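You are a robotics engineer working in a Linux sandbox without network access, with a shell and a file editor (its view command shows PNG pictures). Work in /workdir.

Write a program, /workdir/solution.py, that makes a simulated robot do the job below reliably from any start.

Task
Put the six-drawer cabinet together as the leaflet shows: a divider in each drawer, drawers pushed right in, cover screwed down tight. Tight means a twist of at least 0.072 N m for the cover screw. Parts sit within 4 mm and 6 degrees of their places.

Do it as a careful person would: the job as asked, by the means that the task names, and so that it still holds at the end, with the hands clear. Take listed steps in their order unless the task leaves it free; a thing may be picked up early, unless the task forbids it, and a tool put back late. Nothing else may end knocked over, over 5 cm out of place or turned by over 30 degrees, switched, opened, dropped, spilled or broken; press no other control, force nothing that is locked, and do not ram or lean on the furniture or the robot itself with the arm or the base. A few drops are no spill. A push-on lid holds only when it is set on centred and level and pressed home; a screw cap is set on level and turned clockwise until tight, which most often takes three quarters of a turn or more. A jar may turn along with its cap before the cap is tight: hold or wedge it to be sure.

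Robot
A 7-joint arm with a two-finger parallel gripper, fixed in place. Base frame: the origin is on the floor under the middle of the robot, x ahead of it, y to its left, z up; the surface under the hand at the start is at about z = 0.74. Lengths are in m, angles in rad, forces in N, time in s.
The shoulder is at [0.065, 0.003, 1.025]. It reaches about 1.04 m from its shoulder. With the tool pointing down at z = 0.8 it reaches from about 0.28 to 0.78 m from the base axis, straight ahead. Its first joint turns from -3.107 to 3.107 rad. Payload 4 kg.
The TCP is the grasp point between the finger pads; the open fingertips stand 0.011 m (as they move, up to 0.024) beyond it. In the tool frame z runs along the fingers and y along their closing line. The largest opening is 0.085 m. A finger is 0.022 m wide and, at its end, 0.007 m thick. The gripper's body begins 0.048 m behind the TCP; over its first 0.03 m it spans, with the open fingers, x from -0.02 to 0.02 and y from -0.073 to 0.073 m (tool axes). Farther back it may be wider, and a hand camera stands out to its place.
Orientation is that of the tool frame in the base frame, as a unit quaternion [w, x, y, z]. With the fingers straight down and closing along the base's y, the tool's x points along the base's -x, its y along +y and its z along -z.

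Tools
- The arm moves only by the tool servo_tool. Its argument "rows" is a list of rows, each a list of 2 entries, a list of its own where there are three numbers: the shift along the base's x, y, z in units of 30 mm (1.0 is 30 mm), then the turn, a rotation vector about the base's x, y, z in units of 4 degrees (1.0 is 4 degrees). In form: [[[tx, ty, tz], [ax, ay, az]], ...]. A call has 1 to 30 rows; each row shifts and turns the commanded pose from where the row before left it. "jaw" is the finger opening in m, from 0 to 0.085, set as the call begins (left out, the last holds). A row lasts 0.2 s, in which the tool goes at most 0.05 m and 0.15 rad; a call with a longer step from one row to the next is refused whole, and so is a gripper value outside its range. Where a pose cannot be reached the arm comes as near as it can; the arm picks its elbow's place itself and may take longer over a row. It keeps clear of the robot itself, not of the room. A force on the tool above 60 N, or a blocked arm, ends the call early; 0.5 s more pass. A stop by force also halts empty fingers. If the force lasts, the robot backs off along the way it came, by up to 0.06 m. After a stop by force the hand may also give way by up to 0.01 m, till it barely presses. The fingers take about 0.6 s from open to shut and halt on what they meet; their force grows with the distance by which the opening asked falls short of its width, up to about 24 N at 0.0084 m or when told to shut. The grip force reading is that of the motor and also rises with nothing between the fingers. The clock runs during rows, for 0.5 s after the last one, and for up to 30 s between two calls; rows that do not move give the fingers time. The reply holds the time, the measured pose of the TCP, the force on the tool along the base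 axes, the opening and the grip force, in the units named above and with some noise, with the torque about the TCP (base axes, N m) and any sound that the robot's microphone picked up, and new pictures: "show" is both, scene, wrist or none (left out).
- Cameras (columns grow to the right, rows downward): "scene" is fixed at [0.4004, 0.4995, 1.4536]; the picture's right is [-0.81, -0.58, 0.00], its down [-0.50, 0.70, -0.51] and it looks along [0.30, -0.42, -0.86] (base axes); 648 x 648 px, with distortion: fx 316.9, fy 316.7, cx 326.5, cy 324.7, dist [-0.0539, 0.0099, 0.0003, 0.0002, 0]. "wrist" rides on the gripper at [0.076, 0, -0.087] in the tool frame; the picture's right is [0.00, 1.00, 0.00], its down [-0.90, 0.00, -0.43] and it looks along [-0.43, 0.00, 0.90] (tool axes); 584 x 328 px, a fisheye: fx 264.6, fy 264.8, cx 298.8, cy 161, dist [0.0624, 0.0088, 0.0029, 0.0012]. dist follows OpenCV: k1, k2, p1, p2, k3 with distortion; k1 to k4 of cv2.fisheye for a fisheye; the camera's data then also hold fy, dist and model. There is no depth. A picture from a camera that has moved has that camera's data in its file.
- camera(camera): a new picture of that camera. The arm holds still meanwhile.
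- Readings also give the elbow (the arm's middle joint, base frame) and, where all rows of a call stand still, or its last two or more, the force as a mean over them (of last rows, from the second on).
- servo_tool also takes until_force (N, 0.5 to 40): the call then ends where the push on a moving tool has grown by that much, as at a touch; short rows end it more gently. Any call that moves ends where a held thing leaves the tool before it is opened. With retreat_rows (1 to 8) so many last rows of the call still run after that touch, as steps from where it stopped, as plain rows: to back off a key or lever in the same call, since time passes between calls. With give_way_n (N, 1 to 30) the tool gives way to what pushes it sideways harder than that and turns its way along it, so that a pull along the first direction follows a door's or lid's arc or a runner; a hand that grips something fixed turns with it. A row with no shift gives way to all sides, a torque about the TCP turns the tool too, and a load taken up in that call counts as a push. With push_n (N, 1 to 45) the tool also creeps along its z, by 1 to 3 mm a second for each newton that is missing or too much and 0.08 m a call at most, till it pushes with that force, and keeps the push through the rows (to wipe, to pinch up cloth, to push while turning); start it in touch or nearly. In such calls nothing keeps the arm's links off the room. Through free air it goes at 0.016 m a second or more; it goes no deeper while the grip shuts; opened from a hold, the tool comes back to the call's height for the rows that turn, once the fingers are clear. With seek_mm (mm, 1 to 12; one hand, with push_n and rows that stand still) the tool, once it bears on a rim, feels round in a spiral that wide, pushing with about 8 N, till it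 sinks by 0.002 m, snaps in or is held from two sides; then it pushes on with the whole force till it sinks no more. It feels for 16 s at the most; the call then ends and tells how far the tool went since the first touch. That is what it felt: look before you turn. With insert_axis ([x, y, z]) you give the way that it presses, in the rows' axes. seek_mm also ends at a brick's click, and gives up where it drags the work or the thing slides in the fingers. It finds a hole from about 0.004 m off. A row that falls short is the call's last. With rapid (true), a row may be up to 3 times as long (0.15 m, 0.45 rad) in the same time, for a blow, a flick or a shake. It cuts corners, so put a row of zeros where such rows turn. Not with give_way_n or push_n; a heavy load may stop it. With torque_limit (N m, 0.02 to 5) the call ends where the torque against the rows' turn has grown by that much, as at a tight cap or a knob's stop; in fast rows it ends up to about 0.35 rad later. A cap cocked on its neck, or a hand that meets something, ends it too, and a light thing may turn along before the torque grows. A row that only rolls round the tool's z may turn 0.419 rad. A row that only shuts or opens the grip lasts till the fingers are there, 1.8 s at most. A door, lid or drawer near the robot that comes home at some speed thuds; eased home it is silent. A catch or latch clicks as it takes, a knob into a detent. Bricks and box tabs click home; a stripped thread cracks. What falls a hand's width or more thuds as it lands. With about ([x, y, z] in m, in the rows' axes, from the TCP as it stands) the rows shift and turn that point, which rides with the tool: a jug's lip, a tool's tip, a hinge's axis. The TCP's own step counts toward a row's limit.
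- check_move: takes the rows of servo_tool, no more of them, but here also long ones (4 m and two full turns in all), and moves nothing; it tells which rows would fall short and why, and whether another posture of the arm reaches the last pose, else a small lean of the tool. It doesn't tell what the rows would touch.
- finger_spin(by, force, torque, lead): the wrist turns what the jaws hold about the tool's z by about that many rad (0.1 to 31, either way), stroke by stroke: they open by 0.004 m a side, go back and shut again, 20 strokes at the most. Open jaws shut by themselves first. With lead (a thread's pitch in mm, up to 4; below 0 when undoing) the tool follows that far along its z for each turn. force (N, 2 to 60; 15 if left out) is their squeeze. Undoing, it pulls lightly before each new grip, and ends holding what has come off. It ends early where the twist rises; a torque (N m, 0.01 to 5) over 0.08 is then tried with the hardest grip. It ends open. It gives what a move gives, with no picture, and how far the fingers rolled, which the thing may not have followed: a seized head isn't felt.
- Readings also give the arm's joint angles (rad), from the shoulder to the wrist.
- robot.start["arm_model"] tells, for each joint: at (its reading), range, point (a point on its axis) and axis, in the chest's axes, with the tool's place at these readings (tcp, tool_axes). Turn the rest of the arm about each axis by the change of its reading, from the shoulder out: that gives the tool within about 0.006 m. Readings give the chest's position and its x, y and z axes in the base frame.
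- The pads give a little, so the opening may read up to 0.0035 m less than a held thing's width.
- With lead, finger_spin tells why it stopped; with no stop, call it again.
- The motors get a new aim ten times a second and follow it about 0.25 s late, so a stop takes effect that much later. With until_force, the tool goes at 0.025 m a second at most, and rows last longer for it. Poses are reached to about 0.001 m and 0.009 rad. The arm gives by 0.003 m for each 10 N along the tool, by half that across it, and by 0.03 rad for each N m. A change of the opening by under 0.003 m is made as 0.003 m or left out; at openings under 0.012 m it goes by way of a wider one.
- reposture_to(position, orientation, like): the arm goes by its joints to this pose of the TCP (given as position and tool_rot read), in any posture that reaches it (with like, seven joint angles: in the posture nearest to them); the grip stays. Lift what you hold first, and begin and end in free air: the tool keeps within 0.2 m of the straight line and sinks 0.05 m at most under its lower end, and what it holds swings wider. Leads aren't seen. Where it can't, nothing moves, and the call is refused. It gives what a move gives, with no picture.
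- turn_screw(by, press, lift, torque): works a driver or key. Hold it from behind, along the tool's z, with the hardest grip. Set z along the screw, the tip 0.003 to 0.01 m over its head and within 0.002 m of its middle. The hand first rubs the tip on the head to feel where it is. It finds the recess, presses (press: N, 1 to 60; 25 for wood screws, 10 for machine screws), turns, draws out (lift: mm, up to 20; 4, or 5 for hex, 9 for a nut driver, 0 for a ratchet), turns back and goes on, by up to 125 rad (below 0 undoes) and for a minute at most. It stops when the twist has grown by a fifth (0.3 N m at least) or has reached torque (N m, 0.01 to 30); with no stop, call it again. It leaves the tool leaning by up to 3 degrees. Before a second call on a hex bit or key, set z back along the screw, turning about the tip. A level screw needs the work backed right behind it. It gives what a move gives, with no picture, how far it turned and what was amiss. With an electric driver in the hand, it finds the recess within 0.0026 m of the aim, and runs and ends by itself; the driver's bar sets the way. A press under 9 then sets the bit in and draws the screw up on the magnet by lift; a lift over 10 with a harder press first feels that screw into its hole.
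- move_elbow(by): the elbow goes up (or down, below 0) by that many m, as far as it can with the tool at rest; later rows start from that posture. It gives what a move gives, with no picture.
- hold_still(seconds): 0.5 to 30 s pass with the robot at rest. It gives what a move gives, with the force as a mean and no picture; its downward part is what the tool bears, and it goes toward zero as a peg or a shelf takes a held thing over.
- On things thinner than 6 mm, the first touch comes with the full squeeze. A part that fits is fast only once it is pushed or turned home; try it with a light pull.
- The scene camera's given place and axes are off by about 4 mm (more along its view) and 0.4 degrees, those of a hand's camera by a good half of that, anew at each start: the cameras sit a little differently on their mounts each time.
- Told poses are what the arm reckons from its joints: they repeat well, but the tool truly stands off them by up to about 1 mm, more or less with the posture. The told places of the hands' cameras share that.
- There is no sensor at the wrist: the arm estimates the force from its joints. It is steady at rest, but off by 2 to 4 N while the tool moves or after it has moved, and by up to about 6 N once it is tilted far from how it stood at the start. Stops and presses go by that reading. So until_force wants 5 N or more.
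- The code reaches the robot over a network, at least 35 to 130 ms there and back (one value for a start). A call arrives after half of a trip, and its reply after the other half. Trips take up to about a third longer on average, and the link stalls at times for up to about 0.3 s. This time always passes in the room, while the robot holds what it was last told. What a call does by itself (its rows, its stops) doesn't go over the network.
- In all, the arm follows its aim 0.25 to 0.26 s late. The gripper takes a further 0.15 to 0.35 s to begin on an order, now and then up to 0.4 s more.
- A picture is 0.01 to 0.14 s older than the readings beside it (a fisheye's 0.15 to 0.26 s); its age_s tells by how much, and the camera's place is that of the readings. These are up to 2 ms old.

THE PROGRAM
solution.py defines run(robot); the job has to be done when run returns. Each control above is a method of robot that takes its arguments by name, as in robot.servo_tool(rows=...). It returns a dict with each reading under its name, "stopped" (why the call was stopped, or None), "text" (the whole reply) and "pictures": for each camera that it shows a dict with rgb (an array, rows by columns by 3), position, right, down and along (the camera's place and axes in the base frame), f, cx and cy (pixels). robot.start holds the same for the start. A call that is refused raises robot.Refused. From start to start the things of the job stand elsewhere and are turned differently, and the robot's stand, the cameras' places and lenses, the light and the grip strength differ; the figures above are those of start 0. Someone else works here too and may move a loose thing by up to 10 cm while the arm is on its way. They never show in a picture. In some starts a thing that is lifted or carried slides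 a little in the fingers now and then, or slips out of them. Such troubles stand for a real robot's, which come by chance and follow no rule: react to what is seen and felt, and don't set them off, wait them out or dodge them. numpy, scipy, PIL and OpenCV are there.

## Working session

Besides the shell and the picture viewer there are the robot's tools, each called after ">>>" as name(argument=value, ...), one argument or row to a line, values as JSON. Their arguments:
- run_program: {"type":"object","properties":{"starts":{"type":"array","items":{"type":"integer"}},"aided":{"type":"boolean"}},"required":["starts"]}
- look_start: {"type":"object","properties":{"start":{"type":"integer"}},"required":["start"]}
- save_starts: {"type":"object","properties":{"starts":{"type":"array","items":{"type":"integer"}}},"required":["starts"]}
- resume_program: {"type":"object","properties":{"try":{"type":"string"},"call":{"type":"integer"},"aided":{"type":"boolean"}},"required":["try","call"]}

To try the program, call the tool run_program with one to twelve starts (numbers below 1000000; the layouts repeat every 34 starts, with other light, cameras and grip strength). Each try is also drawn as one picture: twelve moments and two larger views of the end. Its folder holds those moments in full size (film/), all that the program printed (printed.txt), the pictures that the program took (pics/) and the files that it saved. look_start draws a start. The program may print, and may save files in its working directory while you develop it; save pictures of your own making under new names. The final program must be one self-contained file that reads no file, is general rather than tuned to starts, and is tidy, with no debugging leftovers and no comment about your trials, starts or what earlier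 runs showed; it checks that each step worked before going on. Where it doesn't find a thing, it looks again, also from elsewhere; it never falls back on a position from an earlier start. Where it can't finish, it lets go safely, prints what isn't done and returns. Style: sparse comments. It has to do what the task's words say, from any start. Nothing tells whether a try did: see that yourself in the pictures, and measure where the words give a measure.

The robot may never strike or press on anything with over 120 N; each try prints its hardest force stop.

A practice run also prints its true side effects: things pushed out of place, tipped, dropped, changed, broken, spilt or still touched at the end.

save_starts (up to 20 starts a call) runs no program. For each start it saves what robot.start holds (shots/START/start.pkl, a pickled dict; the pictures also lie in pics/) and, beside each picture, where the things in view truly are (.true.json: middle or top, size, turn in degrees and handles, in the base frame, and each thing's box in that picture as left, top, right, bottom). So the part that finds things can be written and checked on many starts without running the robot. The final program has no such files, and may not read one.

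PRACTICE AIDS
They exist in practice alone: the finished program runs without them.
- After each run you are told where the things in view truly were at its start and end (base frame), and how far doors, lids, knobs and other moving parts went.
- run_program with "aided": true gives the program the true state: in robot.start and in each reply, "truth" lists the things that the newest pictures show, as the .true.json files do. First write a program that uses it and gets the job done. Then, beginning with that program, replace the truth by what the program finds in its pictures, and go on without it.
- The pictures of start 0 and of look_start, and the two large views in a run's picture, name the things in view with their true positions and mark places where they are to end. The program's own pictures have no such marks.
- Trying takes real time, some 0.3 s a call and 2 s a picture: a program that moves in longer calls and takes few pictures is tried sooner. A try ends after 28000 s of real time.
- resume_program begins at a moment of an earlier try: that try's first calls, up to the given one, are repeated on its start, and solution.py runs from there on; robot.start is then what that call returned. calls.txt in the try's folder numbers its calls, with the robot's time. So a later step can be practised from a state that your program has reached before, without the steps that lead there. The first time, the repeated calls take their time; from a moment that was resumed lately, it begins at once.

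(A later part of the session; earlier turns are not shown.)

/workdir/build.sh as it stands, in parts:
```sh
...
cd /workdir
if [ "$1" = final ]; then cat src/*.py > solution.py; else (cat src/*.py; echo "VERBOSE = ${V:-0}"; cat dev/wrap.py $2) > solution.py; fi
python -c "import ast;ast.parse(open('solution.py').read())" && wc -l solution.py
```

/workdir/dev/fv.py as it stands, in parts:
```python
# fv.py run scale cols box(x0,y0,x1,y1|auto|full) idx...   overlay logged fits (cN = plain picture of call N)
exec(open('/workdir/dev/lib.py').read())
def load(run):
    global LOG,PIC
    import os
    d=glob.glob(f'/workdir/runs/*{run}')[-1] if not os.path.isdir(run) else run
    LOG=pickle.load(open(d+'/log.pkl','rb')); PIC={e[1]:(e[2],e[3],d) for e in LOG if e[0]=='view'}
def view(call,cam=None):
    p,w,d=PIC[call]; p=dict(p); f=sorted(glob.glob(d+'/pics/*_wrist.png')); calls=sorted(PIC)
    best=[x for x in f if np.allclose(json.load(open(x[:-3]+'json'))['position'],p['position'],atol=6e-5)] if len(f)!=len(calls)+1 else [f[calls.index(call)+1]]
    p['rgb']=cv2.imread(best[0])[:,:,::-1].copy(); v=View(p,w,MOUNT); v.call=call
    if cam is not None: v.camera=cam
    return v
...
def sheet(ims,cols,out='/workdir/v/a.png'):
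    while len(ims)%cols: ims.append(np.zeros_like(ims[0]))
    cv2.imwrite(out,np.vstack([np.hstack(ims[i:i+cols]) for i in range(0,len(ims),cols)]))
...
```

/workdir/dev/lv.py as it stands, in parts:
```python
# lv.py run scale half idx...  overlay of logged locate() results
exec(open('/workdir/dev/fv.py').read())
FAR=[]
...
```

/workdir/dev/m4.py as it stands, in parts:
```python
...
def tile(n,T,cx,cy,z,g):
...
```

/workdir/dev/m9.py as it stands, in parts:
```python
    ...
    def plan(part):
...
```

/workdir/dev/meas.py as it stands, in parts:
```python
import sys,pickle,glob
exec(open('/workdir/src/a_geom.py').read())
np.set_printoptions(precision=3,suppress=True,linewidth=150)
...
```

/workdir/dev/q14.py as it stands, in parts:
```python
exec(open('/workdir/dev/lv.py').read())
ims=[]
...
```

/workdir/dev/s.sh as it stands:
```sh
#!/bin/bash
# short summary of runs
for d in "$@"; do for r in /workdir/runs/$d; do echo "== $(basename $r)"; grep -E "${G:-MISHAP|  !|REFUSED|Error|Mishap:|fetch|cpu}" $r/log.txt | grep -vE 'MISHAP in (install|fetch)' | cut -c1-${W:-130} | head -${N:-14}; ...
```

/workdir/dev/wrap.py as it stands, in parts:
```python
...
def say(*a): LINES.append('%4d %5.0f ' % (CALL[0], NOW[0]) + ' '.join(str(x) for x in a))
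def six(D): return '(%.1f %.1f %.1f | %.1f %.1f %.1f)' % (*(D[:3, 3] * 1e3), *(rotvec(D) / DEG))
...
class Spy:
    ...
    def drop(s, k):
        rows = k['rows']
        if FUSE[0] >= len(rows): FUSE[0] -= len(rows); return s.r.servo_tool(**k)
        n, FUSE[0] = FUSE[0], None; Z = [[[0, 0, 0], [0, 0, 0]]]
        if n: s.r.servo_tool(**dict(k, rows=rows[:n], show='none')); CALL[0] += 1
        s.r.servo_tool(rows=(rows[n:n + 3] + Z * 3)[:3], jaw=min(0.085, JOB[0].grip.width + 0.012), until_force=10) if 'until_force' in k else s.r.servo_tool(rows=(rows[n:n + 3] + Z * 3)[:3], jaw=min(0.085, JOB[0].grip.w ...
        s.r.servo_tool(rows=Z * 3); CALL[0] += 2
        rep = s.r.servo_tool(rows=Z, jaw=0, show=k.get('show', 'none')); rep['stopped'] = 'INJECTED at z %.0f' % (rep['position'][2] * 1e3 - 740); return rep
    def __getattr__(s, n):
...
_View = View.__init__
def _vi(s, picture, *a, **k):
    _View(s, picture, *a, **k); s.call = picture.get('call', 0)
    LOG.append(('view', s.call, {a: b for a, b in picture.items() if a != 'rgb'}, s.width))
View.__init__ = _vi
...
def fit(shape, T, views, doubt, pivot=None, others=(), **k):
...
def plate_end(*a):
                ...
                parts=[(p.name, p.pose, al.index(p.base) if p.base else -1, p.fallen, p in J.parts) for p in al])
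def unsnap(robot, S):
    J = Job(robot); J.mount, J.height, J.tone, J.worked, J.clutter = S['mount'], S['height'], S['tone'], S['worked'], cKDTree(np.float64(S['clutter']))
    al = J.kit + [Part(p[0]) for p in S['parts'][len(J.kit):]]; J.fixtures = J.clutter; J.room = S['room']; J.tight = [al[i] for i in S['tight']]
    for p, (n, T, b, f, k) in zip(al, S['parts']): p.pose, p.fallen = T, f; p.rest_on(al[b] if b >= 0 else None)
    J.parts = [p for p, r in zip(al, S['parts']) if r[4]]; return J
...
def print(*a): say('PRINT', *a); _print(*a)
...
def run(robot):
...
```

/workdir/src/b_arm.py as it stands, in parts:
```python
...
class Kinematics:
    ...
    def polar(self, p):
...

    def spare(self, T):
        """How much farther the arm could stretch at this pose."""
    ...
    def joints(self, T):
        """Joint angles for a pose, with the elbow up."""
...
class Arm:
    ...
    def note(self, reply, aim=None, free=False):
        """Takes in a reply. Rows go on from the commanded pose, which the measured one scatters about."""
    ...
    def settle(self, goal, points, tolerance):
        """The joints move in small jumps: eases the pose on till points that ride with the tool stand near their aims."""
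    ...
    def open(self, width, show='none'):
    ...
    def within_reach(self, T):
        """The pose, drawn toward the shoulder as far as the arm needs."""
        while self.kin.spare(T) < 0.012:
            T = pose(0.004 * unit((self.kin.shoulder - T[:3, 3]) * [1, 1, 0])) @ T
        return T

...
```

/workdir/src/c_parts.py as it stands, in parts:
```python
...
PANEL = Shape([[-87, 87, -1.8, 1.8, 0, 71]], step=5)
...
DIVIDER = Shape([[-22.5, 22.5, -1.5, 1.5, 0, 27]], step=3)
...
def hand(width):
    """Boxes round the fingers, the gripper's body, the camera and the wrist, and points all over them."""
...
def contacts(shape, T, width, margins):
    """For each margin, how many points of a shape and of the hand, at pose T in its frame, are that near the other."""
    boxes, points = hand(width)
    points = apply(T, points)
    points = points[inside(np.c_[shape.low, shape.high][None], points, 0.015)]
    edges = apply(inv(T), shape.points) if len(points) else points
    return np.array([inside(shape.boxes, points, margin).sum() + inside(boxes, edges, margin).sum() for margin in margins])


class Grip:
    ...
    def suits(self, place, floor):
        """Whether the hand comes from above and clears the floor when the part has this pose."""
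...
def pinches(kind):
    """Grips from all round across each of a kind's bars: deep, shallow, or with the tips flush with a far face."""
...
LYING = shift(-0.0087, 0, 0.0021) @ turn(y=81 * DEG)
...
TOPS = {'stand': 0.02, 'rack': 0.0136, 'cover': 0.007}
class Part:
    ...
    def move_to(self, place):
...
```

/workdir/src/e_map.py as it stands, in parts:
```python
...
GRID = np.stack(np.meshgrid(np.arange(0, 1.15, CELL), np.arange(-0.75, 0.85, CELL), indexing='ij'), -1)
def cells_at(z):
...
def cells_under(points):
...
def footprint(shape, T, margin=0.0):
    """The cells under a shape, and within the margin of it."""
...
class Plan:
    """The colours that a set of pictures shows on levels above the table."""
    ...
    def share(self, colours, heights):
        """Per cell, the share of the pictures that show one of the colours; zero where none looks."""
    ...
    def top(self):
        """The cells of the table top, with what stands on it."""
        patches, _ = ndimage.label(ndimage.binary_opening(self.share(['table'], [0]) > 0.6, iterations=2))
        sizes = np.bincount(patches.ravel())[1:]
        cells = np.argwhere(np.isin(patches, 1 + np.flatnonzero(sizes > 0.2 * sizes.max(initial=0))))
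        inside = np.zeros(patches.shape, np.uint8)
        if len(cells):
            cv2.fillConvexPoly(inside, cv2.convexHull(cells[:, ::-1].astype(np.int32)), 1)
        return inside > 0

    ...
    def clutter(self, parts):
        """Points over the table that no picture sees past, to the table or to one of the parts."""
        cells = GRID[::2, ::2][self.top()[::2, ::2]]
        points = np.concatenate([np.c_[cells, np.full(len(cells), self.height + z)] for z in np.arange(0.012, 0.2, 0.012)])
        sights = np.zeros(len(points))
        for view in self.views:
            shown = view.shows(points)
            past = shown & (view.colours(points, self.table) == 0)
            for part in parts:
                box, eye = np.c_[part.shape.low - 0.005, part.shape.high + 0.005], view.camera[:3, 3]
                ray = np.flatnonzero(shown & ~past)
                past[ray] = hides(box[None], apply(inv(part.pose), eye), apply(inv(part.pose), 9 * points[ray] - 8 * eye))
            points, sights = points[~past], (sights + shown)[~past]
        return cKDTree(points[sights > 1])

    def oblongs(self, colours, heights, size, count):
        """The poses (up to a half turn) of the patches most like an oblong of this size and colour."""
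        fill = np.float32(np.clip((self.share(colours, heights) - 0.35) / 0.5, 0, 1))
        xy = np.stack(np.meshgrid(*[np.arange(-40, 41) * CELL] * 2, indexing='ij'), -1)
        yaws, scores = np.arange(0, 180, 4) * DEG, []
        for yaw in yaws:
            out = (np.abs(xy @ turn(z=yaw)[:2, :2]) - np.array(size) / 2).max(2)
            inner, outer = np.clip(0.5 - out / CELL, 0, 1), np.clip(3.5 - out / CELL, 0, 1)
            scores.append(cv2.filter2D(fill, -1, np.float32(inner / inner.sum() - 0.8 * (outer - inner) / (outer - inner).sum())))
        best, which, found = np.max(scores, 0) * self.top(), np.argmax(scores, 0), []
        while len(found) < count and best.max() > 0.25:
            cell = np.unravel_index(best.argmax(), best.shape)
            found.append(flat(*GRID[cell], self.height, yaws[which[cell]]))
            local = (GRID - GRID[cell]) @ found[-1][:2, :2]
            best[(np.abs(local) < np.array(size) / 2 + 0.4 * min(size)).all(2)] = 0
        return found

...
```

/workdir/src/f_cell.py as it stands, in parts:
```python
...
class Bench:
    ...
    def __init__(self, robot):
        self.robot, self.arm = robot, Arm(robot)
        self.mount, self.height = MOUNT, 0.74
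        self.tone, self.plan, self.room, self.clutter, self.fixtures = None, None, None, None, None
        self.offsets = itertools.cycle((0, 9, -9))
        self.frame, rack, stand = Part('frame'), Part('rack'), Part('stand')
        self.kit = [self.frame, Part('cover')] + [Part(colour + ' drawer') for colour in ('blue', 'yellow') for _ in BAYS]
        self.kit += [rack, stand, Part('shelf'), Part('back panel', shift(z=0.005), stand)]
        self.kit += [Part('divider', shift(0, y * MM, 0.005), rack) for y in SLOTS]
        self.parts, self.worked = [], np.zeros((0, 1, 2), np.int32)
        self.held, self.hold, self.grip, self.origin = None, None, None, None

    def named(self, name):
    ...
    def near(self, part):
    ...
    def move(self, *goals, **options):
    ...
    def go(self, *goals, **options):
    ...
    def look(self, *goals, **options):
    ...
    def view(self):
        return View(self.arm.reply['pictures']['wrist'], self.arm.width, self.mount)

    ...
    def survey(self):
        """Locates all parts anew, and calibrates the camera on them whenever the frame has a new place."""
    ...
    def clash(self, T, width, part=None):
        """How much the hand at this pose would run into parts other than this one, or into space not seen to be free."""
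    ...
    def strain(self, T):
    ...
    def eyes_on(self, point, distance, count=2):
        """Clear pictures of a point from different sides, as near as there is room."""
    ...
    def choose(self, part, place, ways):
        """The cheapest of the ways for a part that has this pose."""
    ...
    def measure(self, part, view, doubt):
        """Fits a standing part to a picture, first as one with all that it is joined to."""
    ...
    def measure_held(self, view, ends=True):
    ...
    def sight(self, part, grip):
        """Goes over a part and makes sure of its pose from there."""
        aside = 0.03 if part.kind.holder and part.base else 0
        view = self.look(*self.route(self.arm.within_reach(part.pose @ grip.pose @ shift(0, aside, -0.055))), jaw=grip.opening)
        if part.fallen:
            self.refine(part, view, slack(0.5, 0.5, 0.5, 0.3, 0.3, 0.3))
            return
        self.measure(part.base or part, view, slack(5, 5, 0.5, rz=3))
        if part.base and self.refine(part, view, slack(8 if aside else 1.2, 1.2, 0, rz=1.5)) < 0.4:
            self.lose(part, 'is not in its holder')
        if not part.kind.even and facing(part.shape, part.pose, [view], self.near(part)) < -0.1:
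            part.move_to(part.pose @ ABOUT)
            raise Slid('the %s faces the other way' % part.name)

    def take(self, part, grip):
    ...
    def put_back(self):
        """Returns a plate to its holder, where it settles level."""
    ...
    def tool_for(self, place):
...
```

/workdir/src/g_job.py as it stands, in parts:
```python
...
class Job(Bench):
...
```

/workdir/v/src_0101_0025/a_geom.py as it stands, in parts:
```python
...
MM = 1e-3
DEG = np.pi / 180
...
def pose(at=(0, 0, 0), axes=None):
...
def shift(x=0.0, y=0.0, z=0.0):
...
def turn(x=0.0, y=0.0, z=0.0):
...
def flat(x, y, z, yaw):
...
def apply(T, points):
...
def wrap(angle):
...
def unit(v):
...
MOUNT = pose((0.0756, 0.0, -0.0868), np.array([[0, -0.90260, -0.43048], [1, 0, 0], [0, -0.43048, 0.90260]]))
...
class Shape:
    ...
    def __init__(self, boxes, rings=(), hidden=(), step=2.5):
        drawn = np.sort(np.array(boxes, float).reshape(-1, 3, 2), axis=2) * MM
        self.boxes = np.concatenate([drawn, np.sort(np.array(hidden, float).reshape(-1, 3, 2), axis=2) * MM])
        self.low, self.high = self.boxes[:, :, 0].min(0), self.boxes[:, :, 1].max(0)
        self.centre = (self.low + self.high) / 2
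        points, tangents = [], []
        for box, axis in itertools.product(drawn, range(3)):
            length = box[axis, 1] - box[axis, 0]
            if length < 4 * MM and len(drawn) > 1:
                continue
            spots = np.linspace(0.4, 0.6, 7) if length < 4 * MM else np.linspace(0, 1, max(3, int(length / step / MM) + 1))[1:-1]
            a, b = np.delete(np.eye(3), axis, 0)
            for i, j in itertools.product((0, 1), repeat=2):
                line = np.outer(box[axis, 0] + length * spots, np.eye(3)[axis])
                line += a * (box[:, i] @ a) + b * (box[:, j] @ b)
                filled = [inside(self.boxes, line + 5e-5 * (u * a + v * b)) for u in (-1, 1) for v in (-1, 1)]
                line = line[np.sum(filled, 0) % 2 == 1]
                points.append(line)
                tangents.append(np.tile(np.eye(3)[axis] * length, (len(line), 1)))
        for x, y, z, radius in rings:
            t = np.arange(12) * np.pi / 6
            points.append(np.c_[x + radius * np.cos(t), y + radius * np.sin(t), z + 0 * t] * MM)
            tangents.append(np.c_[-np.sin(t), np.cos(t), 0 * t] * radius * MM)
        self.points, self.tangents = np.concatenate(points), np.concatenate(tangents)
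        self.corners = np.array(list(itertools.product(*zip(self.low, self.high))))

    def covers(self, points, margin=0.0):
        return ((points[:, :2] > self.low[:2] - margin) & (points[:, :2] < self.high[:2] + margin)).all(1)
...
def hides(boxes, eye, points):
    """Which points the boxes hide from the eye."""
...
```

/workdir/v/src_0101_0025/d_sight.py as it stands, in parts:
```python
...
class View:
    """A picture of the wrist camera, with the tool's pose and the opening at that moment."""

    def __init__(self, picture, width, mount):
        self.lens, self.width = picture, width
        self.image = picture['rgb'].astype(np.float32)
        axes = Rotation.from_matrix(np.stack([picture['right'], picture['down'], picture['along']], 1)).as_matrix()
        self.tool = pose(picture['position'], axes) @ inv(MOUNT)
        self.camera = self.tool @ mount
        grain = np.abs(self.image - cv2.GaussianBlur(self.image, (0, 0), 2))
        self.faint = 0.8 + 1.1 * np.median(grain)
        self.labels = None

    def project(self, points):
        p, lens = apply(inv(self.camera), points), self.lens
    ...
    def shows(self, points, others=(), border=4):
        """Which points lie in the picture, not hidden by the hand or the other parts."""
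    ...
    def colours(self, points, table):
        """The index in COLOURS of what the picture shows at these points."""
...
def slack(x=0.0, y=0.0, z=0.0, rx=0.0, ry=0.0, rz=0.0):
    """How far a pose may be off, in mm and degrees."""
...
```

```bash
cd /workdir && python - <<'E'
def sub(f,a,b,n=1):
    s=open(f).read(); assert s.count(a)>=1,(f,a); open(f,'w').write(s.replace(a,b,n))
f='src/b_arm.py'
sub(f,'''        while self.kin.spare(T) < 0.012:
            T = pose(0.004 * unit((self.kin.shoulder - T[:3, 3]) * [1, 1, 0])) @ T
''','''        while self.kin.polar(T[:3, 3])[0] > 0.2 and (self.kin.spare(T) < 0.012 or self.kin.joints(T)[5] > self.kin.range[5, 1] - 0.08):
            T = pose(0.004 * unit((self.kin.shoulder - T[:3, 3]) * [1, 1, 0])) @ T
''')
f='src/d_sight.py'
sub(f,'''    """A picture of the wrist camera, with the tool's pose and the opening at that moment."""

    def __init__(self, picture, width, mount):
        self.lens, self.width = picture, width
''','''    """A picture of the wrist camera, with the tool's pose and the opening at that moment."""

    def __init__(self, reply, mount):
        self.lens = picture = reply['pictures']['wrist']
        self.width = reply['width']
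''')
sub(f,'''        self.tool = pose(picture['position'], axes) @ inv(MOUNT)
''','''        self.tool = pose(reply['position'], axes @ MOUNT[:3, :3].T)
''')
sub('src/f_cell.py',"View(self.arm.reply['pictures']['wrist'], self.arm.width, self.mount)","View(self.arm.reply, self.mount)")
f='src/a_geom.py'
sub(f,'''        self.corners = np.array(list(itertools.product(*zip(self.low, self.high))))
''','''        self.corners = np.array(list(itertools.product(*zip(self.low, self.high))))
        self.skin = np.concatenate([self.points] + [list(itertools.product(*box)) for box in self.boxes])
''')
sub('src/c_parts.py',"apply(inv(T), shape.points) if len(points)","apply(inv(T), shape.skin) if len(points)")
f='dev/wrap.py'
sub(f,'''def _vi(s, picture, *a, **k):
    _View(s, picture, *a, **k); s.call = picture.get('call', 0)
    LOG.append(('view', s.call, {a: b for a, b in picture.items() if a != 'rgb'}, s.width))''','''def _vi(s, reply, *a, **k):
    _View(s, reply, *a, **k); picture = s.lens; s.call = picture.get('call', 0)
    LOG.append(('view', s.call, dict({a: b for a, b in picture.items() if a != 'rgb'}, tcp=reply['position']), s.width))''')
sub('dev/fv.py',"v=View(p,w,MOUNT); v.call=call","v=mkview(p,w,mount); v.call=call")
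sub('dev/fv.py',"def view(call,cam=None):","def view(call,cam=None,mount=MOUNT):")
open('dev/lib.py','a').write('''
def mkview(p,w,mount=MOUNT):
    ax=Rotation.from_matrix(np.stack([p['right'],p['down'],p['along']],1)).as_matrix()
    return View(dict(pictures=dict(wrist=p),width=w,position=p.get('tcp',(pose(p['position'],ax)@inv(MOUNT))[:3,3])),mount)
''')
E
cat > dev/off.py <<'E'
# offline Job from a logged snapshot: J=job(run, call)
exec(open('/workdir/dev/lv.py').read())
_w=open('/workdir/dev/wrap.py').read(); exec(_w[_w.index('def unsnap'):_w.index('_sv2 =')])
class Fake:
    Refused=KeyError
    def __init__(s,n): s.start=pickle.load(open(f'/workdir/shots/{n%34}/start.pkl','rb'))
def scans():
    c=[k for k in sorted(PIC) if PIC[k][1]>0.08 and PIC[k][0]['position'][2]>1.1]; out=[]
    for k in c:
        if out and len(out[-1])<10 and k-out[-1][-1]<4: out[-1].append(k)
        else: out.append([k])
    return [o for o in out if len(o)==10]
def job(run,call):
    load(run); S=[e for e in LOG if e[0]=='snap' and e[1]<=call][-1][2]
    J=unsnap(Fake(int(run.split('start')[1])),S); sc=[o for o in scans() if o[0]<=call][-1]
    J.plan=Plan([view(c,None,J.mount) for c in sc],J.height,J.tone); J.clutter=J.plan.clutter(J.parts); return J
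E
python - <<'E'
exec(open('/workdir/dev/off.py').read())
J=job('027_start9',512)
s=Part('screw',flat(0.8035,0.1956,J.height,-90*DEG)@LYING); J.parts.append(s)
P=pinches(s.kind); print(len(P))
from collections import Counter
C=Counter()
for g in P:
    T=s.pose@g.pose
    if not g.suits(s.pose,J.height): C['unsuit',g.sort[0]]+=1; continue
    if J.strain(T)>1: C['strain',g.sort[0]]+=1; best=(g.sort,round(J.strain(T),2),T[:3,2].round(2)); print(best) if J.strain(T)<1.6 else 0; continue
    c=J.choose(s,s.pose,[(g.cost,g,None)])[0]; print(g.sort,round(c,2),T[:3,2].round(2),round(g.cost,2))
print(C)
E
```

```text
1784
(1, 285, 0) 16.86 [ 0.26  0.   -0.97] 0.6
(1, 285, 1) 15.85 [ 0.26  0.   -0.97] 0.6
(1, 285, 0) 18.51 [ 0.26  0.   -0.97] 0.44
(1, 285, 1) 17.51 [ 0.26  0.   -0.97] 0.44
(1, 285, 0) 20.16 [ 0.26  0.   -0.97] 0.39
(1, 285, 1) 19.19 [ 0.26  0.   -0.97] 0.39
(1, 285, 0) 22.7 [ 0.26  0.   -0.97] 0.53
(1, 285, 1) 21.54 [ 0.26  0.   -0.97] 0.53
(1, 300, 0) 13.5 [ 0.5   0.   -0.87] 0.45
(1, 300, 1) 12.15 [ 0.5   0.   -0.87] 0.45
(1, 300, 0) 15.2 [ 0.5   0.   -0.87] 0.52
(1, 300, 1) 13.9 [ 0.5   0.   -0.87] 0.52
(1, 315, 0) 9.29 [ 0.71  0.   -0.71] 0.52
(1, 315, 1) 7.69 [ 0.71  0.   -0.71] 0.52
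Counter({('unsuit', 0): 856, ('unsuit', 1): 812, ('strain', 0): 72, ('strain', 1): 30})
```

```bash
cd /workdir && python - <<'E'
exec(open('/workdir/dev/off.py').read())
J=job('027_start9',512)
s=Part('screw',flat(0.8035,0.1956,J.height,-90*DEG)@LYING); J.parts.append(s)
for g in pinches(s.kind):
    T=s.pose@g.pose
    if g.suits(s.pose,J.height) and J.strain(T)<=1 and g.sort[1]>=300:
        for A in (T,T@shift(z=-.055),shift(z=.05)@T):
            p=apply(A,hand(g.opening)[1])
            print(g.sort,round(J.clash(A,g.opening,s),2),(p[:,2]<J.height-MM).sum(),(~J.room[cells_under(p)]).sum(),(J.clutter.query(p,distance_upper_bound=.012)[0]<1).sum(),[(o.name,contacts(o.shape,inv(o.pose)@A,g.opening,(-.8*MM,))[0]) for o in J.parts if o is not s and contacts(o.shape,inv(o.pose)@A,g.opening,(-.8*MM,))[0]])
E
```

```text
(1, 300, 0) 4.54 0 0 192 []
(1, 300, 0) 2.64 0 0 97 []
(1, 300, 0) 12.74 0 0 602 []
(1, 300, 1) 1.6 0 0 45 []
(1, 300, 1) 1.12 0 0 21 []
(1, 300, 1) 11.26 0 0 528 []
(1, 300, 0) 5.68 0 0 249 []
(1, 300, 0) 3.14 0 0 122 []
(1, 300, 0) 14.4 0 0 685 []
(1, 300, 1) 2.68 0 0 99 []
(1, 300, 1) 1.58 0 0 44 []
(1, 300, 1) 12.92 0 0 611 []
(1, 315, 0) 2.54 0 0 92 []
(1, 315, 0) 1.36 0 0 33 []
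(1, 315, 0) 7.7 0 0 350 []
(1, 315, 1) 5.0 0 0 0 [('rack', np.int64(20))]
(1, 315, 1) 0.0 0 0 0 []
(1, 315, 1) 6.16 0 0 273 []
```

```bash
cd /workdir && python - <<'E'
def sub(f,a,b,n=1):
    s=open(f).read(); assert s.count(a)>=1,(f,a); open(f,'w').write(s.replace(a,b,n))
f='src/e_map.py'
sub(f,'''        cells = GRID[::2, ::2][self.top()[::2, ::2]]
        points = np.concatenate([np.c_[cells, np.full(len(cells), self.height + z)] for z in np.arange(0.012, 0.2, 0.012)])
''','''        bare = np.any([self.share(['table'], [0]) > 0.3] + [footprint(part.shape, part.pose, 0.004) for part in parts], 0)
        cells = GRID[::2, ::2][(self.top() & ~bare)[::2, ::2]]
        points = np.concatenate([np.c_[cells, np.full(len(cells), self.height + z)] for z in np.arange(0.012, 0.25, 0.012)])
''')
sub(f,'''"""Points over the table that no picture sees past, to the table or to one of the parts."""''','''"""Points over covered table that no picture sees past, to the table or to one of the parts."""''')
E
cat > dev/q15.py <<'E'
exec(open('/workdir/dev/off.py').read())
ims=[]
for run,c in (('027_start9',512),('027_start6',588),('027_start8',200),('027_start7',130)):
    J=job(run,c); H=np.zeros(GRID.shape[:2]); p=J.clutter.data
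    np.maximum.at(H,cells_under(p),p[:,2]-J.height); H=ndimage.maximum_filter(H,2)
    pts=cells_at(J.height); acc=0;n=0
    for v in J.plan.views:
        s=v.shows(pts); acc=acc+v.image[v.cells(v.project(pts))]*s[:,None]; n=n+s
    im=(acc/np.maximum(n,1)[:,None]).reshape(*H.shape,3)[...,::-1]*(0.6+0.4*J.room[...,None])
    col=cv2.applyColorMap(np.uint8(np.clip(H*1000,0,255)),cv2.COLORMAP_JET); im=np.where(H[...,None]>0,0.4*im+0.6*col,im)
    ims.append(cv2.resize(np.uint8(im)[::-1,::-1],None,fx=1.6,fy=1.6))
sheet(ims,2)
E
python dev/q15.py
```

```text
(no output)
```

View /workdir/v/a.png

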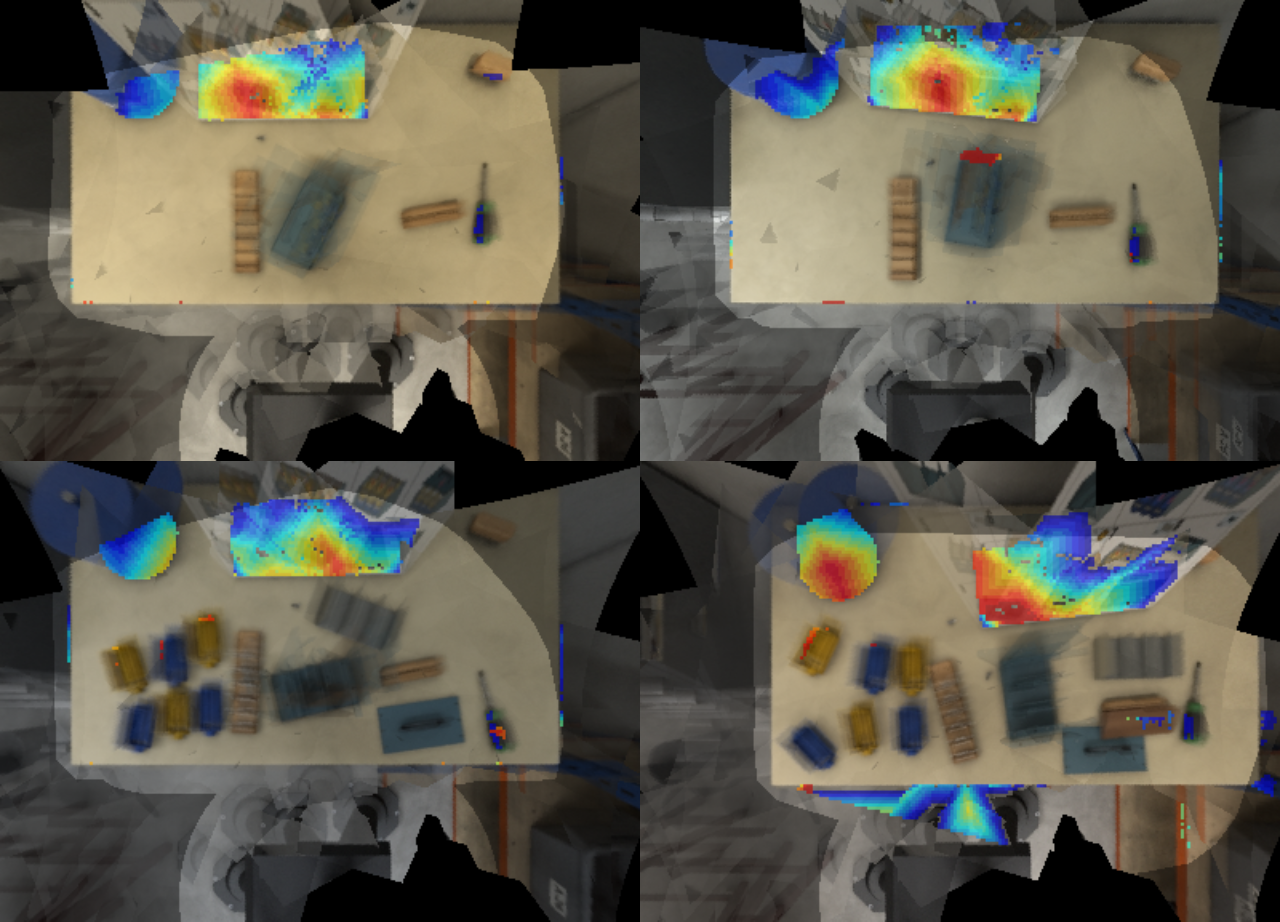

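```bash
cd /workdir && python - <<'E'
def sub(f,a,b,n=1):
    s=open(f).read(); assert s.count(a)>=1,(f,a); open(f,'w').write(s.replace(a,b,n))
f='src/e_map.py'
s=open(f).read()
a=s.index("        bare = np.any("); b=s.index("    def oblongs")
s=s[:a]+'''        bare = np.any([self.share(['table'], [0]) > 0.3] + [footprint(part.shape, part.pose, 0.004) for part in parts], 0)
        space = np.stack([cells_at(self.height + z).reshape(*bare.shape, 3)[::2, ::2] for z in np.arange(0.012, 0.25, 0.012)])
        solid, sights = np.tile((self.top() & ~bare)[::2, ::2], (len(space), 1, 1)), np.zeros(space.shape[:3], int)
        for view in self.views:
            points = space[solid]
            shown = view.shows(points)
            past = shown & (view.colours(points, self.table) == 0)
            for part in parts:
                box, eye = np.c_[part.shape.low - 0.005, part.shape.high + 0.005], view.camera[:3, 3]
                ray = np.flatnonzero(shown & ~past)
                past[ray] = hides(box[None], apply(inv(part.pose), eye), apply(inv(part.pose), 9 * points[ray] - 8 * eye))
            sights[solid] += shown
            solid[solid.copy()] = ~past
        lumps = ndimage.label(solid & (sights > 1))[0]
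        return cKDTree(space[(lumps > 0) & np.isin(lumps, lumps[0])])

'''+s[b:]
open(f,'w').write(s)
sub(f,'''        sizes = np.bincount(patches.ravel())[1:]
        cells = np.argwhere(np.isin(patches, 1 + np.flatnonzero(sizes > 0.2 * sizes.max(initial=0))))
''','''        cells = np.argwhere(patches == 1 + np.bincount(patches.ravel(), minlength=2)[1:].argmax())
''')
E
sed -i 's/J.room\[...,None\]/J.plan.top()[...,None]/; s/fx=1.6,fy=1.6/fx=1.1,fy=1.1/' dev/q15.py; python dev/q15.py
```

```text
(no output)
```

View /workdir/v/a.png

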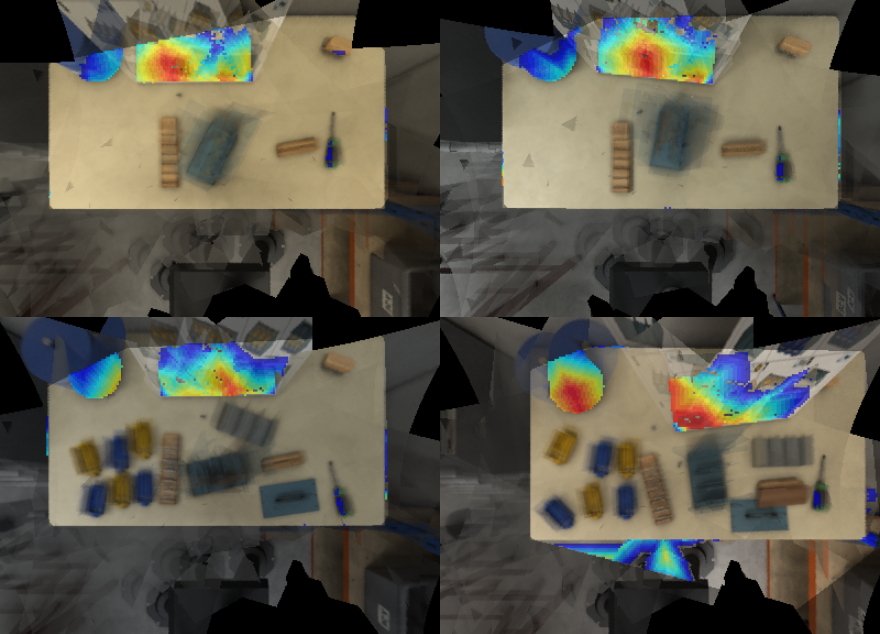

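```bash
cd /workdir && python - <<'E'
def sub(f,a,b,n=1):
    s=open(f).read(); assert s.count(a)>=1,(f,a); open(f,'w').write(s.replace(a,b,n))
f='src/e_map.py'
sub(f,'''        cells = np.argwhere(patches == 1 + np.bincount(patches.ravel(), minlength=2)[1:].argmax())
''','''        patch = patches == 1 + np.bincount(patches.ravel(), minlength=2)[1:].argmax()
        cells = np.argwhere(patch & np.outer(*(patch.sum(axis) > 0.25 * patch.sum(axis).max() for axis in (1, 0))))
''')
f='src/f_cell.py'
sub(f,'''        aside = 0.03 if part.kind.holder and part.base else 0
''','''        aside = 0.03 if part.kind.holder and part.base else 0
        if aside and part.shape is PANEL:
            views = self.eyes_on(part.centre, 0.22, 3)
            self.measure(part.base, views[-1], slack(5, 5, 0.5, rz=3))
            part.move_to(fit(PANEL, part.pose, views, slack(12, 1, 0, 1.5, 0, 1), others=self.near(part))[0])
''')
sub(f,'''slack(8 if aside else 1.2, 1.2, 0, rz=1.5)) < 0.4:''','''slack(8 if part.shape is DIVIDER else 1, 1.2, 0, rz=1.5)) < 0.4:''')
E
cat > dev/m10.py <<'E'
def MAIN(robot):
    J = Job(robot); JOB[0] = J; J.survey()
    for name, hn in (('back panel', 'stand'), ('divider', 'rack')):
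        loose = J.named(name)[:1]; H = J.named(hn)[0]
        ways = [(g.cost, g, None) for g in loose[0].kind.grips]
        c, g, _ = J.choose(loose[0], loose[0].pose, ways); J.take(loose[0], g)
        part = J.held; seat = J.origin[1]; depth = TOPS[hn] - 0.005
        for y, yaw in ((0, 0), (0.3, 0), (-0.3, 0), (0.7, 0), (-0.7, 0), (1.5, 0), (-1.2, 0.7), (0.5, -1.0)):
            over = lambda r: J.tool_for(H.pose @ shift(0, y * MM, r) @ seat @ turn(z=yaw * DEG))
            v = J.look(over(depth + 0.02)); J.measure(H, v, slack(4, 4, 0.5, rz=2)); J.measure_held(v, False)
            v = J.look(over(depth + 0.005)); J.measure(H, v, slack(2, 2, 0.5, rz=1)); say('end', round(plate_end(part, part.pose, v, J.tone) * 1e3, 1))
            J.go(over(depth + 0.0025)); J.arm.settle(over(depth + 0.0025), apply(J.hold, part.shape.corners[::2]), 0.4 * MM)
            J.move(shift(z=-0.0085) @ J.arm.aim, pace=0.002, until_force=6)
            r = lambda: six(inv(H.pose @ seat) @ J.arm.tool @ J.hold)
            say('TRY', name, y, yaw, r())
            if J.arm.stopped:
                t = NOW[0]; rep = robot.servo_tool(rows=[[[0, 0, 0], [0, 0, 0]]] * 3, push_n=8, seek_mm=3); J.arm.note(rep)
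                say('SEEK', r(), round(NOW[0] - t), rep['text'][-200:].replace('\n', '|'))
            J.go(shift(z=0.02) @ J.arm.aim, pace=0.008)
        J.put_back()
E
V=0 ./build.sh dev dev/m10.py
```

```text
2046 solution.py
```

>>> run_program(
  starts=[7,8],
  aided=true,
)

```text
start 7: the program ran to its end; ended at 350 s after 204 calls; force stops 0; side effects: none; picture: runs/028_start7/film.png
truly, at the start (base frame, m): cabinet frame middle [0.557, -0.12, 0.786], turned 9.0 degrees; cabinet back panel middle [0.529, -0.376, 0.78], turned -87.0 degrees; cabinet shelf middle [0.655, -0.374, 0.758], turned -88.0 degrees; blue plastic drawer middle [0.47, 0.171, 0.756], turned -87.0 degrees; white divider middle [0.419, 0.037, 0.758], turned -75.0 degrees; blue plastic drawer middle [0.428, 0.407, 0.756], turned -46.0 degrees; white divider middle [0.451, 0.046, 0.758], turned -75.0 degrees; blue plastic drawer middle [0.622, 0.256, 0.756], turned -99.0 degrees; white divider middle [0.484, 0.055, 0.758], turned -75.0 degrees; yellow plastic drawer middle [0.471, 0.287, 0.756], turned -79.0 degrees; white divider middle [0.517, 0.064, 0.758], turned -75.0 degrees; yellow plastic drawer middle [0.619, 0.168, 0.756], turned -90.0 degrees; white divider middle [0.55, 0.073, 0.758], turned -75.0 degrees; yellow plastic drawer middle [0.666, 0.395, 0.756], turned -115.0 degrees; white divider middle [0.583, 0.082, 0.758], turned -75.0 degrees; cabinet cover middle [0.429, -0.309, 0.762], turned -88.0 degrees
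truly, at the end (base frame, m): cabinet frame middle [0.557, -0.12, 0.786], turned 9.0 degrees; cabinet back panel middle [0.522, -0.374, 0.78], turned -87.0 degrees; cabinet shelf middle [0.655, -0.374, 0.758], turned -88.0 degrees; blue plastic drawer middle [0.47, 0.171, 0.756], turned -87.0 degrees; white divider middle [0.405, 0.036, 0.759], turned -77.0 degrees; white divider middle [0.439, 0.045, 0.758], turned -77.0 degrees; blue plastic drawer middle [0.622, 0.256, 0.756], turned -99.0 degrees; white divider middle [0.472, 0.053, 0.758], turned -77.0 degrees; yellow plastic drawer middle [0.471, 0.287, 0.756], turned -79.0 degrees; white divider middle [0.505, 0.061, 0.758], turned -77.0 degrees; yellow plastic drawer middle [0.619, 0.168, 0.756], turned -90.0 degrees; white divider middle [0.538, 0.069, 0.758], turned -77.0 degrees; yellow plastic drawer middle [0.666, 0.395, 0.756], turned -115.0 degrees; white divider middle [0.571, 0.077, 0.758], turned -77.0 degrees; cabinet cover middle [0.429, -0.309, 0.762], turned -88.0 degrees; cover screw middle [0.747, 0.069, 0.744], turned -63.0 degrees

start 8: the program ran to its end; ended at 387 s after 227 calls; force stops 0; side effects: none; picture: runs/028_start8/film.png
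truly, at the start (base frame, m): cabinet frame middle [0.572, 0.062, 0.786], turned 103.0 degrees; cabinet back panel middle [0.613, -0.172, 0.78], turned -80.0 degrees; cabinet shelf middle [0.752, -0.039, 0.758], turned 69.0 degrees; blue plastic drawer middle [0.517, 0.321, 0.756], turned -89.0 degrees; white divider middle [0.486, 0.236, 0.758], turned -93.0 degrees; blue plastic drawer middle [0.478, 0.487, 0.756], turned -101.0 degrees; white divider middle [0.52, 0.234, 0.758], turned -93.0 degrees; blue plastic drawer middle [0.64, 0.405, 0.756], turned -89.0 degrees; white divider middle [0.554, 0.232, 0.758], turned -93.0 degrees; yellow plastic drawer middle [0.509, 0.401, 0.756], turned -90.0 degrees; white divider middle [0.588, 0.23, 0.758], turned -93.0 degrees; yellow plastic drawer middle [0.686, 0.326, 0.756], turned -84.0 degrees; white divider middle [0.622, 0.228, 0.758], turned -93.0 degrees; yellow plastic drawer middle [0.621, 0.513, 0.756], turned -73.0 degrees; white divider middle [0.656, 0.227, 0.758], turned -93.0 degrees; cabinet cover middle [0.487, -0.202, 0.762], turned -82.0 degrees
truly, at the end (base frame, m): cabinet frame middle [0.572, 0.062, 0.786], turned 103.0 degrees; cabinet back panel middle [0.595, -0.17, 0.781], turned -81.0 degrees; cabinet shelf middle [0.752, -0.039, 0.758], turned 69.0 degrees; blue plastic drawer middle [0.517, 0.321, 0.756], turned -89.0 degrees; white divider middle [0.488, 0.239, 0.759], turned -95.0 degrees; blue plastic drawer middle [0.478, 0.487, 0.756], turned -101.0 degrees; white divider middle [0.522, 0.236, 0.758], turned -95.0 degrees; blue plastic drawer middle [0.64, 0.405, 0.756], turned -89.0 degrees; white divider middle [0.556, 0.233, 0.758], turned -95.0 degrees; yellow plastic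 drawer middle [0.509, 0.401, 0.756], turned -90.0 degrees; white divider middle [0.59, 0.23, 0.758], turned -95.0 degrees; yellow plastic drawer middle [0.686, 0.326, 0.756], turned -84.0 degrees; white divider middle [0.624, 0.227, 0.758], turned -95.0 degrees; yellow plastic drawer middle [0.621, 0.513, 0.756], turned -73.0 degrees; white divider middle [0.658, 0.224, 0.758], turned -95.0 degrees; cabinet cover middle [0.487, -0.202, 0.762], turned -82.0 degrees
```

```bash
cd /workdir && G='TRY|SEEK|MISHAP|END|  !|STAND|RACK|whole[0-9][0-9]| end' N=150 W=230 dev/s.sh '028*' | grep -vE 'fit.*\((-?0\.[0-6] ){2}' | cut -c11-200 | sed 's/|joint angles.*//' | head -120
```

```text
rt7
    fit 81 STAND (-1.1 0.1 0.1 | -0.0 0.0 0.0) 0.61/160
    fit 86 STAND (1.3 -0.2 -0.1 | -0.0 0.0 -0.2) 0.56/94
    end inf
 end inf
 TRY back panel 0 0 (0.4 0.5 14.7 | -0.1 -0.0 0.3)
   ! servo_tool z75 stopped in row 3: it sank and bears again, or is held from t the tool went since the first touch: [-0.0008, 0.0026, -0.015]
 SEEK (2.9 1.1 -0.6 | 0.2 -0.0 -0.2) 4  [-0.0002, 0.0, 1.0249]|chest axes: [[1.0, 0.0, 0.0], [0.0, 1.0, 0.0], [0.0, 0.0, 1.0]]|stopped in row 3: it sank and bears again, or is held from two 
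    fit 118 STAND (-1.5 0.2 0.1 | -0.0 -0.0 0.3) 0.71/99
    fit 123 STAND (1.0 0.2 -0.1 | -0.0 0.0 -0.3) 0.52/103
    end inf
 end inf
 TRY back panel 0.3 0 (-0.7 -0.4 9.1 | -0.3 0.2 0.1)
    fit 135 STAND (-0.8 -3.6 0.1 | -0.0 0.0 -0.1) 0.67/165
    fit 140 STAND (1.5 -0.1 -0.1 | 0.0 0.0 -0.0) 0.56/93
    end inf
 end inf
 TRY back panel -0.3 0 (0.2 -1.1 14.9 | -0.1 -0.2 -0.0)
   ! servo_tool z76 stopped in row 3: it sank and bears again, or is held from t the tool went since the first touch: [-0.0041, 0.0001, -0.0151]
 SEEK (0.1 2.9 -0.3 | -0.0 -0.1 -0.0) 6  [-0.0002, 0.0, 1.0249]|chest axes: [[1.0, 0.0, 0.0], [0.0, 1.0, 0.0], [0.0, 0.0, 1.0]]|stopped in row 3: it sank and bears again, or is held from two
    fit 172 STAND (-3.7 -0.7 0.0 | -0.0 0.0 -0.2) 0.74/158
    fit 177 STAND (1.2 0.3 -0.2 | 0.0 0.0 -0.0) 0.56/93
    end inf
 end inf
 TRY back panel 0.7 0 (0.6 0.3 9.4 | -0.1 -0.1 0.1)
    fit 201 STAND (-1.4 4.1 0.0 | -0.0 -0.0 0.5) 0.68/153
    end inf
 end inf
 TRY back panel -0.7 0 (-0.2 -1.1 14.8 | -0.2 0.1 -0.2)
   ! servo_tool z75 stopped in row 3: it sank and bears again, or is held from t the tool went since the first touch: [-0.0015, 0.0023, -0.0151]
 SEEK (1.5 0.5 -0.5 | 0.0 0.3 -0.3) 4  [-0.0002, 0.0, 1.0249]|chest axes: [[1.0, 0.0, 0.0], [0.0, 1.0, 0.0], [0.0, 0.0, 1.0]]|stopped in row 3: it sank and bears again, or is held from two s
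    fit 238 STAND (-0.8 0.3 0.0 | -0.0 -0.0 -0.1) 0.76/100
    end inf
 end inf
 TRY back panel 1.5 0 (0.2 0.7 14.5 | -0.1 0.2 -0.3)
   ! servo_tool z75 stopped in row 3: it sank and bears again, or is held from t the tool went since the first touch: [-0.0004, 0.0, -0.0149]
 SEEK (0.1 1.5 -0.5 | 0.4 0.1 0.1) 4  [-0.0002, 0.0, 1.0249]|chest axes: [[1.0, 0.0, 0.0], [0.0, 1.0, 0.0], [0.0, 0.0, 1.0]]|stopped in row 3: it sank and bears again, or is held from two si
    fit 257 STAND (-1.7 -3.7 0.0 | -0.0 0.0 -0.0) 0.73/163
    fit 262 STAND (0.9 0.3 -0.1 | 0.0 0.0 0.3) 0.60/107
    end inf
 end inf
 TRY back panel -1.2 0.7 (-0.2 -1.6 14.5 | -0.0 -0.0 0.7)
   ! servo_tool z75 stopped in row 3: it sank and bears again, or is held from t the tool went since the first touch: [-0.0046, 0.0022, -0.0152]
 SEEK (2.1 2.8 -0.5 | 0.1 -0.0 0.5) 6  [-0.0002, 0.0, 1.0249]|chest axes: [[1.0, 0.0, 0.0], [0.0, 1.0, 0.0], [0.0, 0.0, 1.0]]|stopped in row 3: it sank and bears again, or is held from two s
    fit 274 STAND (-3.1 0.4 0.1 | -0.0 0.0 0.4) 0.62/148
    fit 279 STAND (0.8 -0.1 -0.0 | 0.0 0.0 0.4) 0.47/123
    end inf
 end inf
 TRY back panel 0.5 -1.0 (-0.5 0.1 14.3 | -0.2 -0.0 -0.7)
   ! servo_tool z72  the tool went since the first touch: [-0.0007, 0.0032, -0.0025]
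 SEEK (2.7 0.3 -3.3 | -0.0 0.1 -2.3) 18  [2.793, -4.363]|the tool went since the first touch: [-0.0007, 0.0032, -0.0025]|chest position: [-0.0004, 0.0001, 1.0249]|chest axes: [[1.0, 0.0, 0.0
    fit 311 STAND (-1.0 4.2 0.1 | -0.0 -0.0 -1.2) 0.73/143
    fit 346 whole14 (-0.7 0.1 0.0 | -0.0 -0.0 -0.2) 0.75/790
    end -0.8
 end -0.8
 TRY divider 0 0 (0.1 0.6 8.9 | -0.0 -0.0 0.1)
   ! servo_tool z41 stopped in row 3: it sank and bears again, or is held from t the tool went since the first touch: [-0.0026, -0.0017, -0.0089]
 SEEK (0.8 -2.0 -0.2 | 0.2 0.1 0.1) 5  [-0.0002, 0.0, 1.0249]|chest axes: [[1.0, 0.0, 0.0], [0.0, 1.0, 0.0], [0.0, 0.0, 1.0]]|stopped in row 3: it sank and bears again, or is held from two s
    fit 367 whole14 (-2.8 -1.1 0.0 | -0.0 0.0 -0.1) 0.76/785
    end -0.7
 end -0.7
 TRY divider 0.3 0 (0.1 0.8 8.8 | -0.3 0.1 -0.2)
   ! servo_tool z41 stopped in row 3: it sank and bears again, or is held from t the tool went since the first touch: [-0.0035, 0.0009, -0.009]
 SEEK (-1.4 -2.2 -0.3 | -0.1 0.1 -0.1) 5  [-0.0002, 0.0, 1.0249]|chest axes: [[1.0, 0.0, 0.0], [0.0, 1.0, 0.0], [0.0, 0.0, 1.0]]|stopped in row 3: it sank and bears again, or is held from tw
    fit 392 whole14 (-2.4 -0.7 -0.1 | -0.0 0.0 -0.4) 0.76/786
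    end -0.7
 end -0.7
 TRY divider -0.3 0 (0.2 -0.5 2.0 | 0.2 -0.2 -0.2)
    end -0.8
 end -0.8
 TRY divider 0.7 0 (-0.5 0.3 9.0 | 0.3 -0.1 -0.1)
   ! servo_tool z41 stopped in row 3: it sank and bears again, or is held from t the tool went since the first touch: [-0.0046, -0.0013, -0.009]
 SEEK (0.0 -3.9 -0.3 | 0.3 0.0 -0.0) 5  [-0.0002, 0.0, 1.0249]|chest axes: [[1.0, 0.0, 0.0], [0.0, 1.0, 0.0], [0.0, 0.0, 1.0]]|stopped in row 3: it sank and bears again, or is held from two 
    fit 442 whole14 (-3.8 -1.5 0.4 | -0.0 0.0 -0.4) 0.60/776
    end -0.8
 end -0.8
 TRY divider -0.7 0 (-0.3 -0.8 2.1 | -0.3 0.1 -0.1)
    end -0.8
 end -0.8
 TRY divider 1.5 0 (0.1 1.5 8.6 | -0.2 0.1 0.0)
   ! servo_tool z41 stopped in row 3: it sank and bears again, or is held from t the tool went since the first touch: [-0.0043, 0.0002, -0.009]
 SEEK (-1.0 -2.3 -0.6 | 0.1 -0.0 0.1) 5  [-0.0002, 0.0, 1.0249]|chest axes: [[1.0, 0.0, 0.0], [0.0, 1.0, 0.0], [0.0, 0.0, 1.0]]|stopped in row 3: it sank and bears again, or is held from two
    fit 484 whole14 (-2.2 -0.9 -0.0 | -0.0 0.0 -0.3) 0.67/789
    fit 490 whole14 (1.1 0.6 -0.3 | -0.0 0.0 0.1) 0.69/741
    end -0.8
 end -0.8
 TRY divider -1.2 0.7 (0.3 -1.1 2.6 | 0.0 0.0 0.3)
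    end -0.8
 end -0.8
 TRY divider 0.5 -1.0 (-0.1 0.5 9.2 | 0.0 0.0 -1.0)
   ! servo_tool z41 stopped in row 3: it sank and bears again, or is held from t the tool went since the first touch: [-0.0037, -0.0002, -0.0089]
 SEEK (-0.7 -3.0 0.1 | -0.0 -0.1 -1.0) 5  [-0.0002, 0.0, 1.0249]|chest axes: [[1.0, 0.0, 0.0], [0.0, 1.0, 0.0], [0.0, 0.0, 1.0]]|stopped in row 3: it sank and bears again, or is held from tw
    fit 532 whole14 (-2.5 -1.0 0.3 | -0.0 0.0 -0.6) 0.73/821
    fit 537 whole14 (0.8 0.4 -0.3 | -0.0 0.0 0.0) 0.73/801
rt8
    fit 81 STAND (2.0 0.2 0.0 | 0.0 -0.0 0.1) 0.64/159
    end inf
 end inf
 TRY back panel 0 0 (0.0 0.3 14.8 | 0.2 -0.1 -0.0)
   ! servo_tool z76 stopped in row 3: it sank and bears again, or is held from t the tool went since the first touch: [-0.0049, -0.0018, -0.0151]
 SEEK (-1.2 5.2 -0.4 | 0.2 -0.0 -0.0) 6  [0.0001, -0.0, 1.0248]|chest axes: [[1.0, 0.0, 0.0], [0.0, 1.0, 0.0], [0.0, 0.0, 1.0]]|stopped in row 3: it sank and bears again, or is held from two
    fit 118 STAND (-4.7 -0.7 -0.0 | -0.0 0.0 0.2) 0.69/153
    fit 123 STAND (0.9 0.2 0.1 | -0.0 0.0 -0.3) 0.63/97
    end inf
 end inf
 TRY back panel 0.3 0 (0.3 -0.1 14.5 | 0.1 0.0 0.1)
   ! servo_tool z76 stopped in row 3: it sank and bears again, or is held from t the tool went since the first touch: [-0.0054, 0.0005, -0.0151]
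 SEEK (1.4 4.5 -0.7 | 0.0 0.1 -0.0) 6  [0.0001, -0.0, 1.0248]|chest axes: [[1.0, 0.0, 0.0], [0.0, 1.0, 0.0], [0.0, 0.0, 1.0]]|stopped in row 3: it sank and bears again, or is held from two s
    fit 155 STAND (-4.3 -0.4 -0.0 | -0.0 0.0 0.0) 0.70/152
    fit 160 STAND (1.1 0.2 0.1 | 0.0 0.0 -0.1) 0.62/93
    end inf
 end inf
 TRY back panel -0.3 0 (0.2 -0.9 14.3 | -0.1 -0.1 0.0)
   ! servo_tool z75 stopped in row 3: it sank and bears again, or is held from t the tool went since the first touch: [-0.0041, -0.0009, -0.0151]
 SEEK (0.2 4.3 -0.8 | 0.6 -0.4 -0.2) 6  [0.0001, -0.0, 1.0248]|chest axes: [[1.0, 0.0, 0.0], [0.0, 1.0, 0.0], [0.0, 0.0, 1.0]]|stopped in row 3: it sank and bears again, or is held from two 
    fit 186 STAND (-3.8 -0.2 -0.0 | -0.0 0.0 -0.2) 0.67/152
    fit 191 STAND (1.3 0.1 -0.0 | 0.0 -0.0 -0.1) 0.62/142
    end inf
 end inf
 TRY back panel 0.7 0 (-0.4 0.2 14.4 | 0.0 -0.1 0.1)
```

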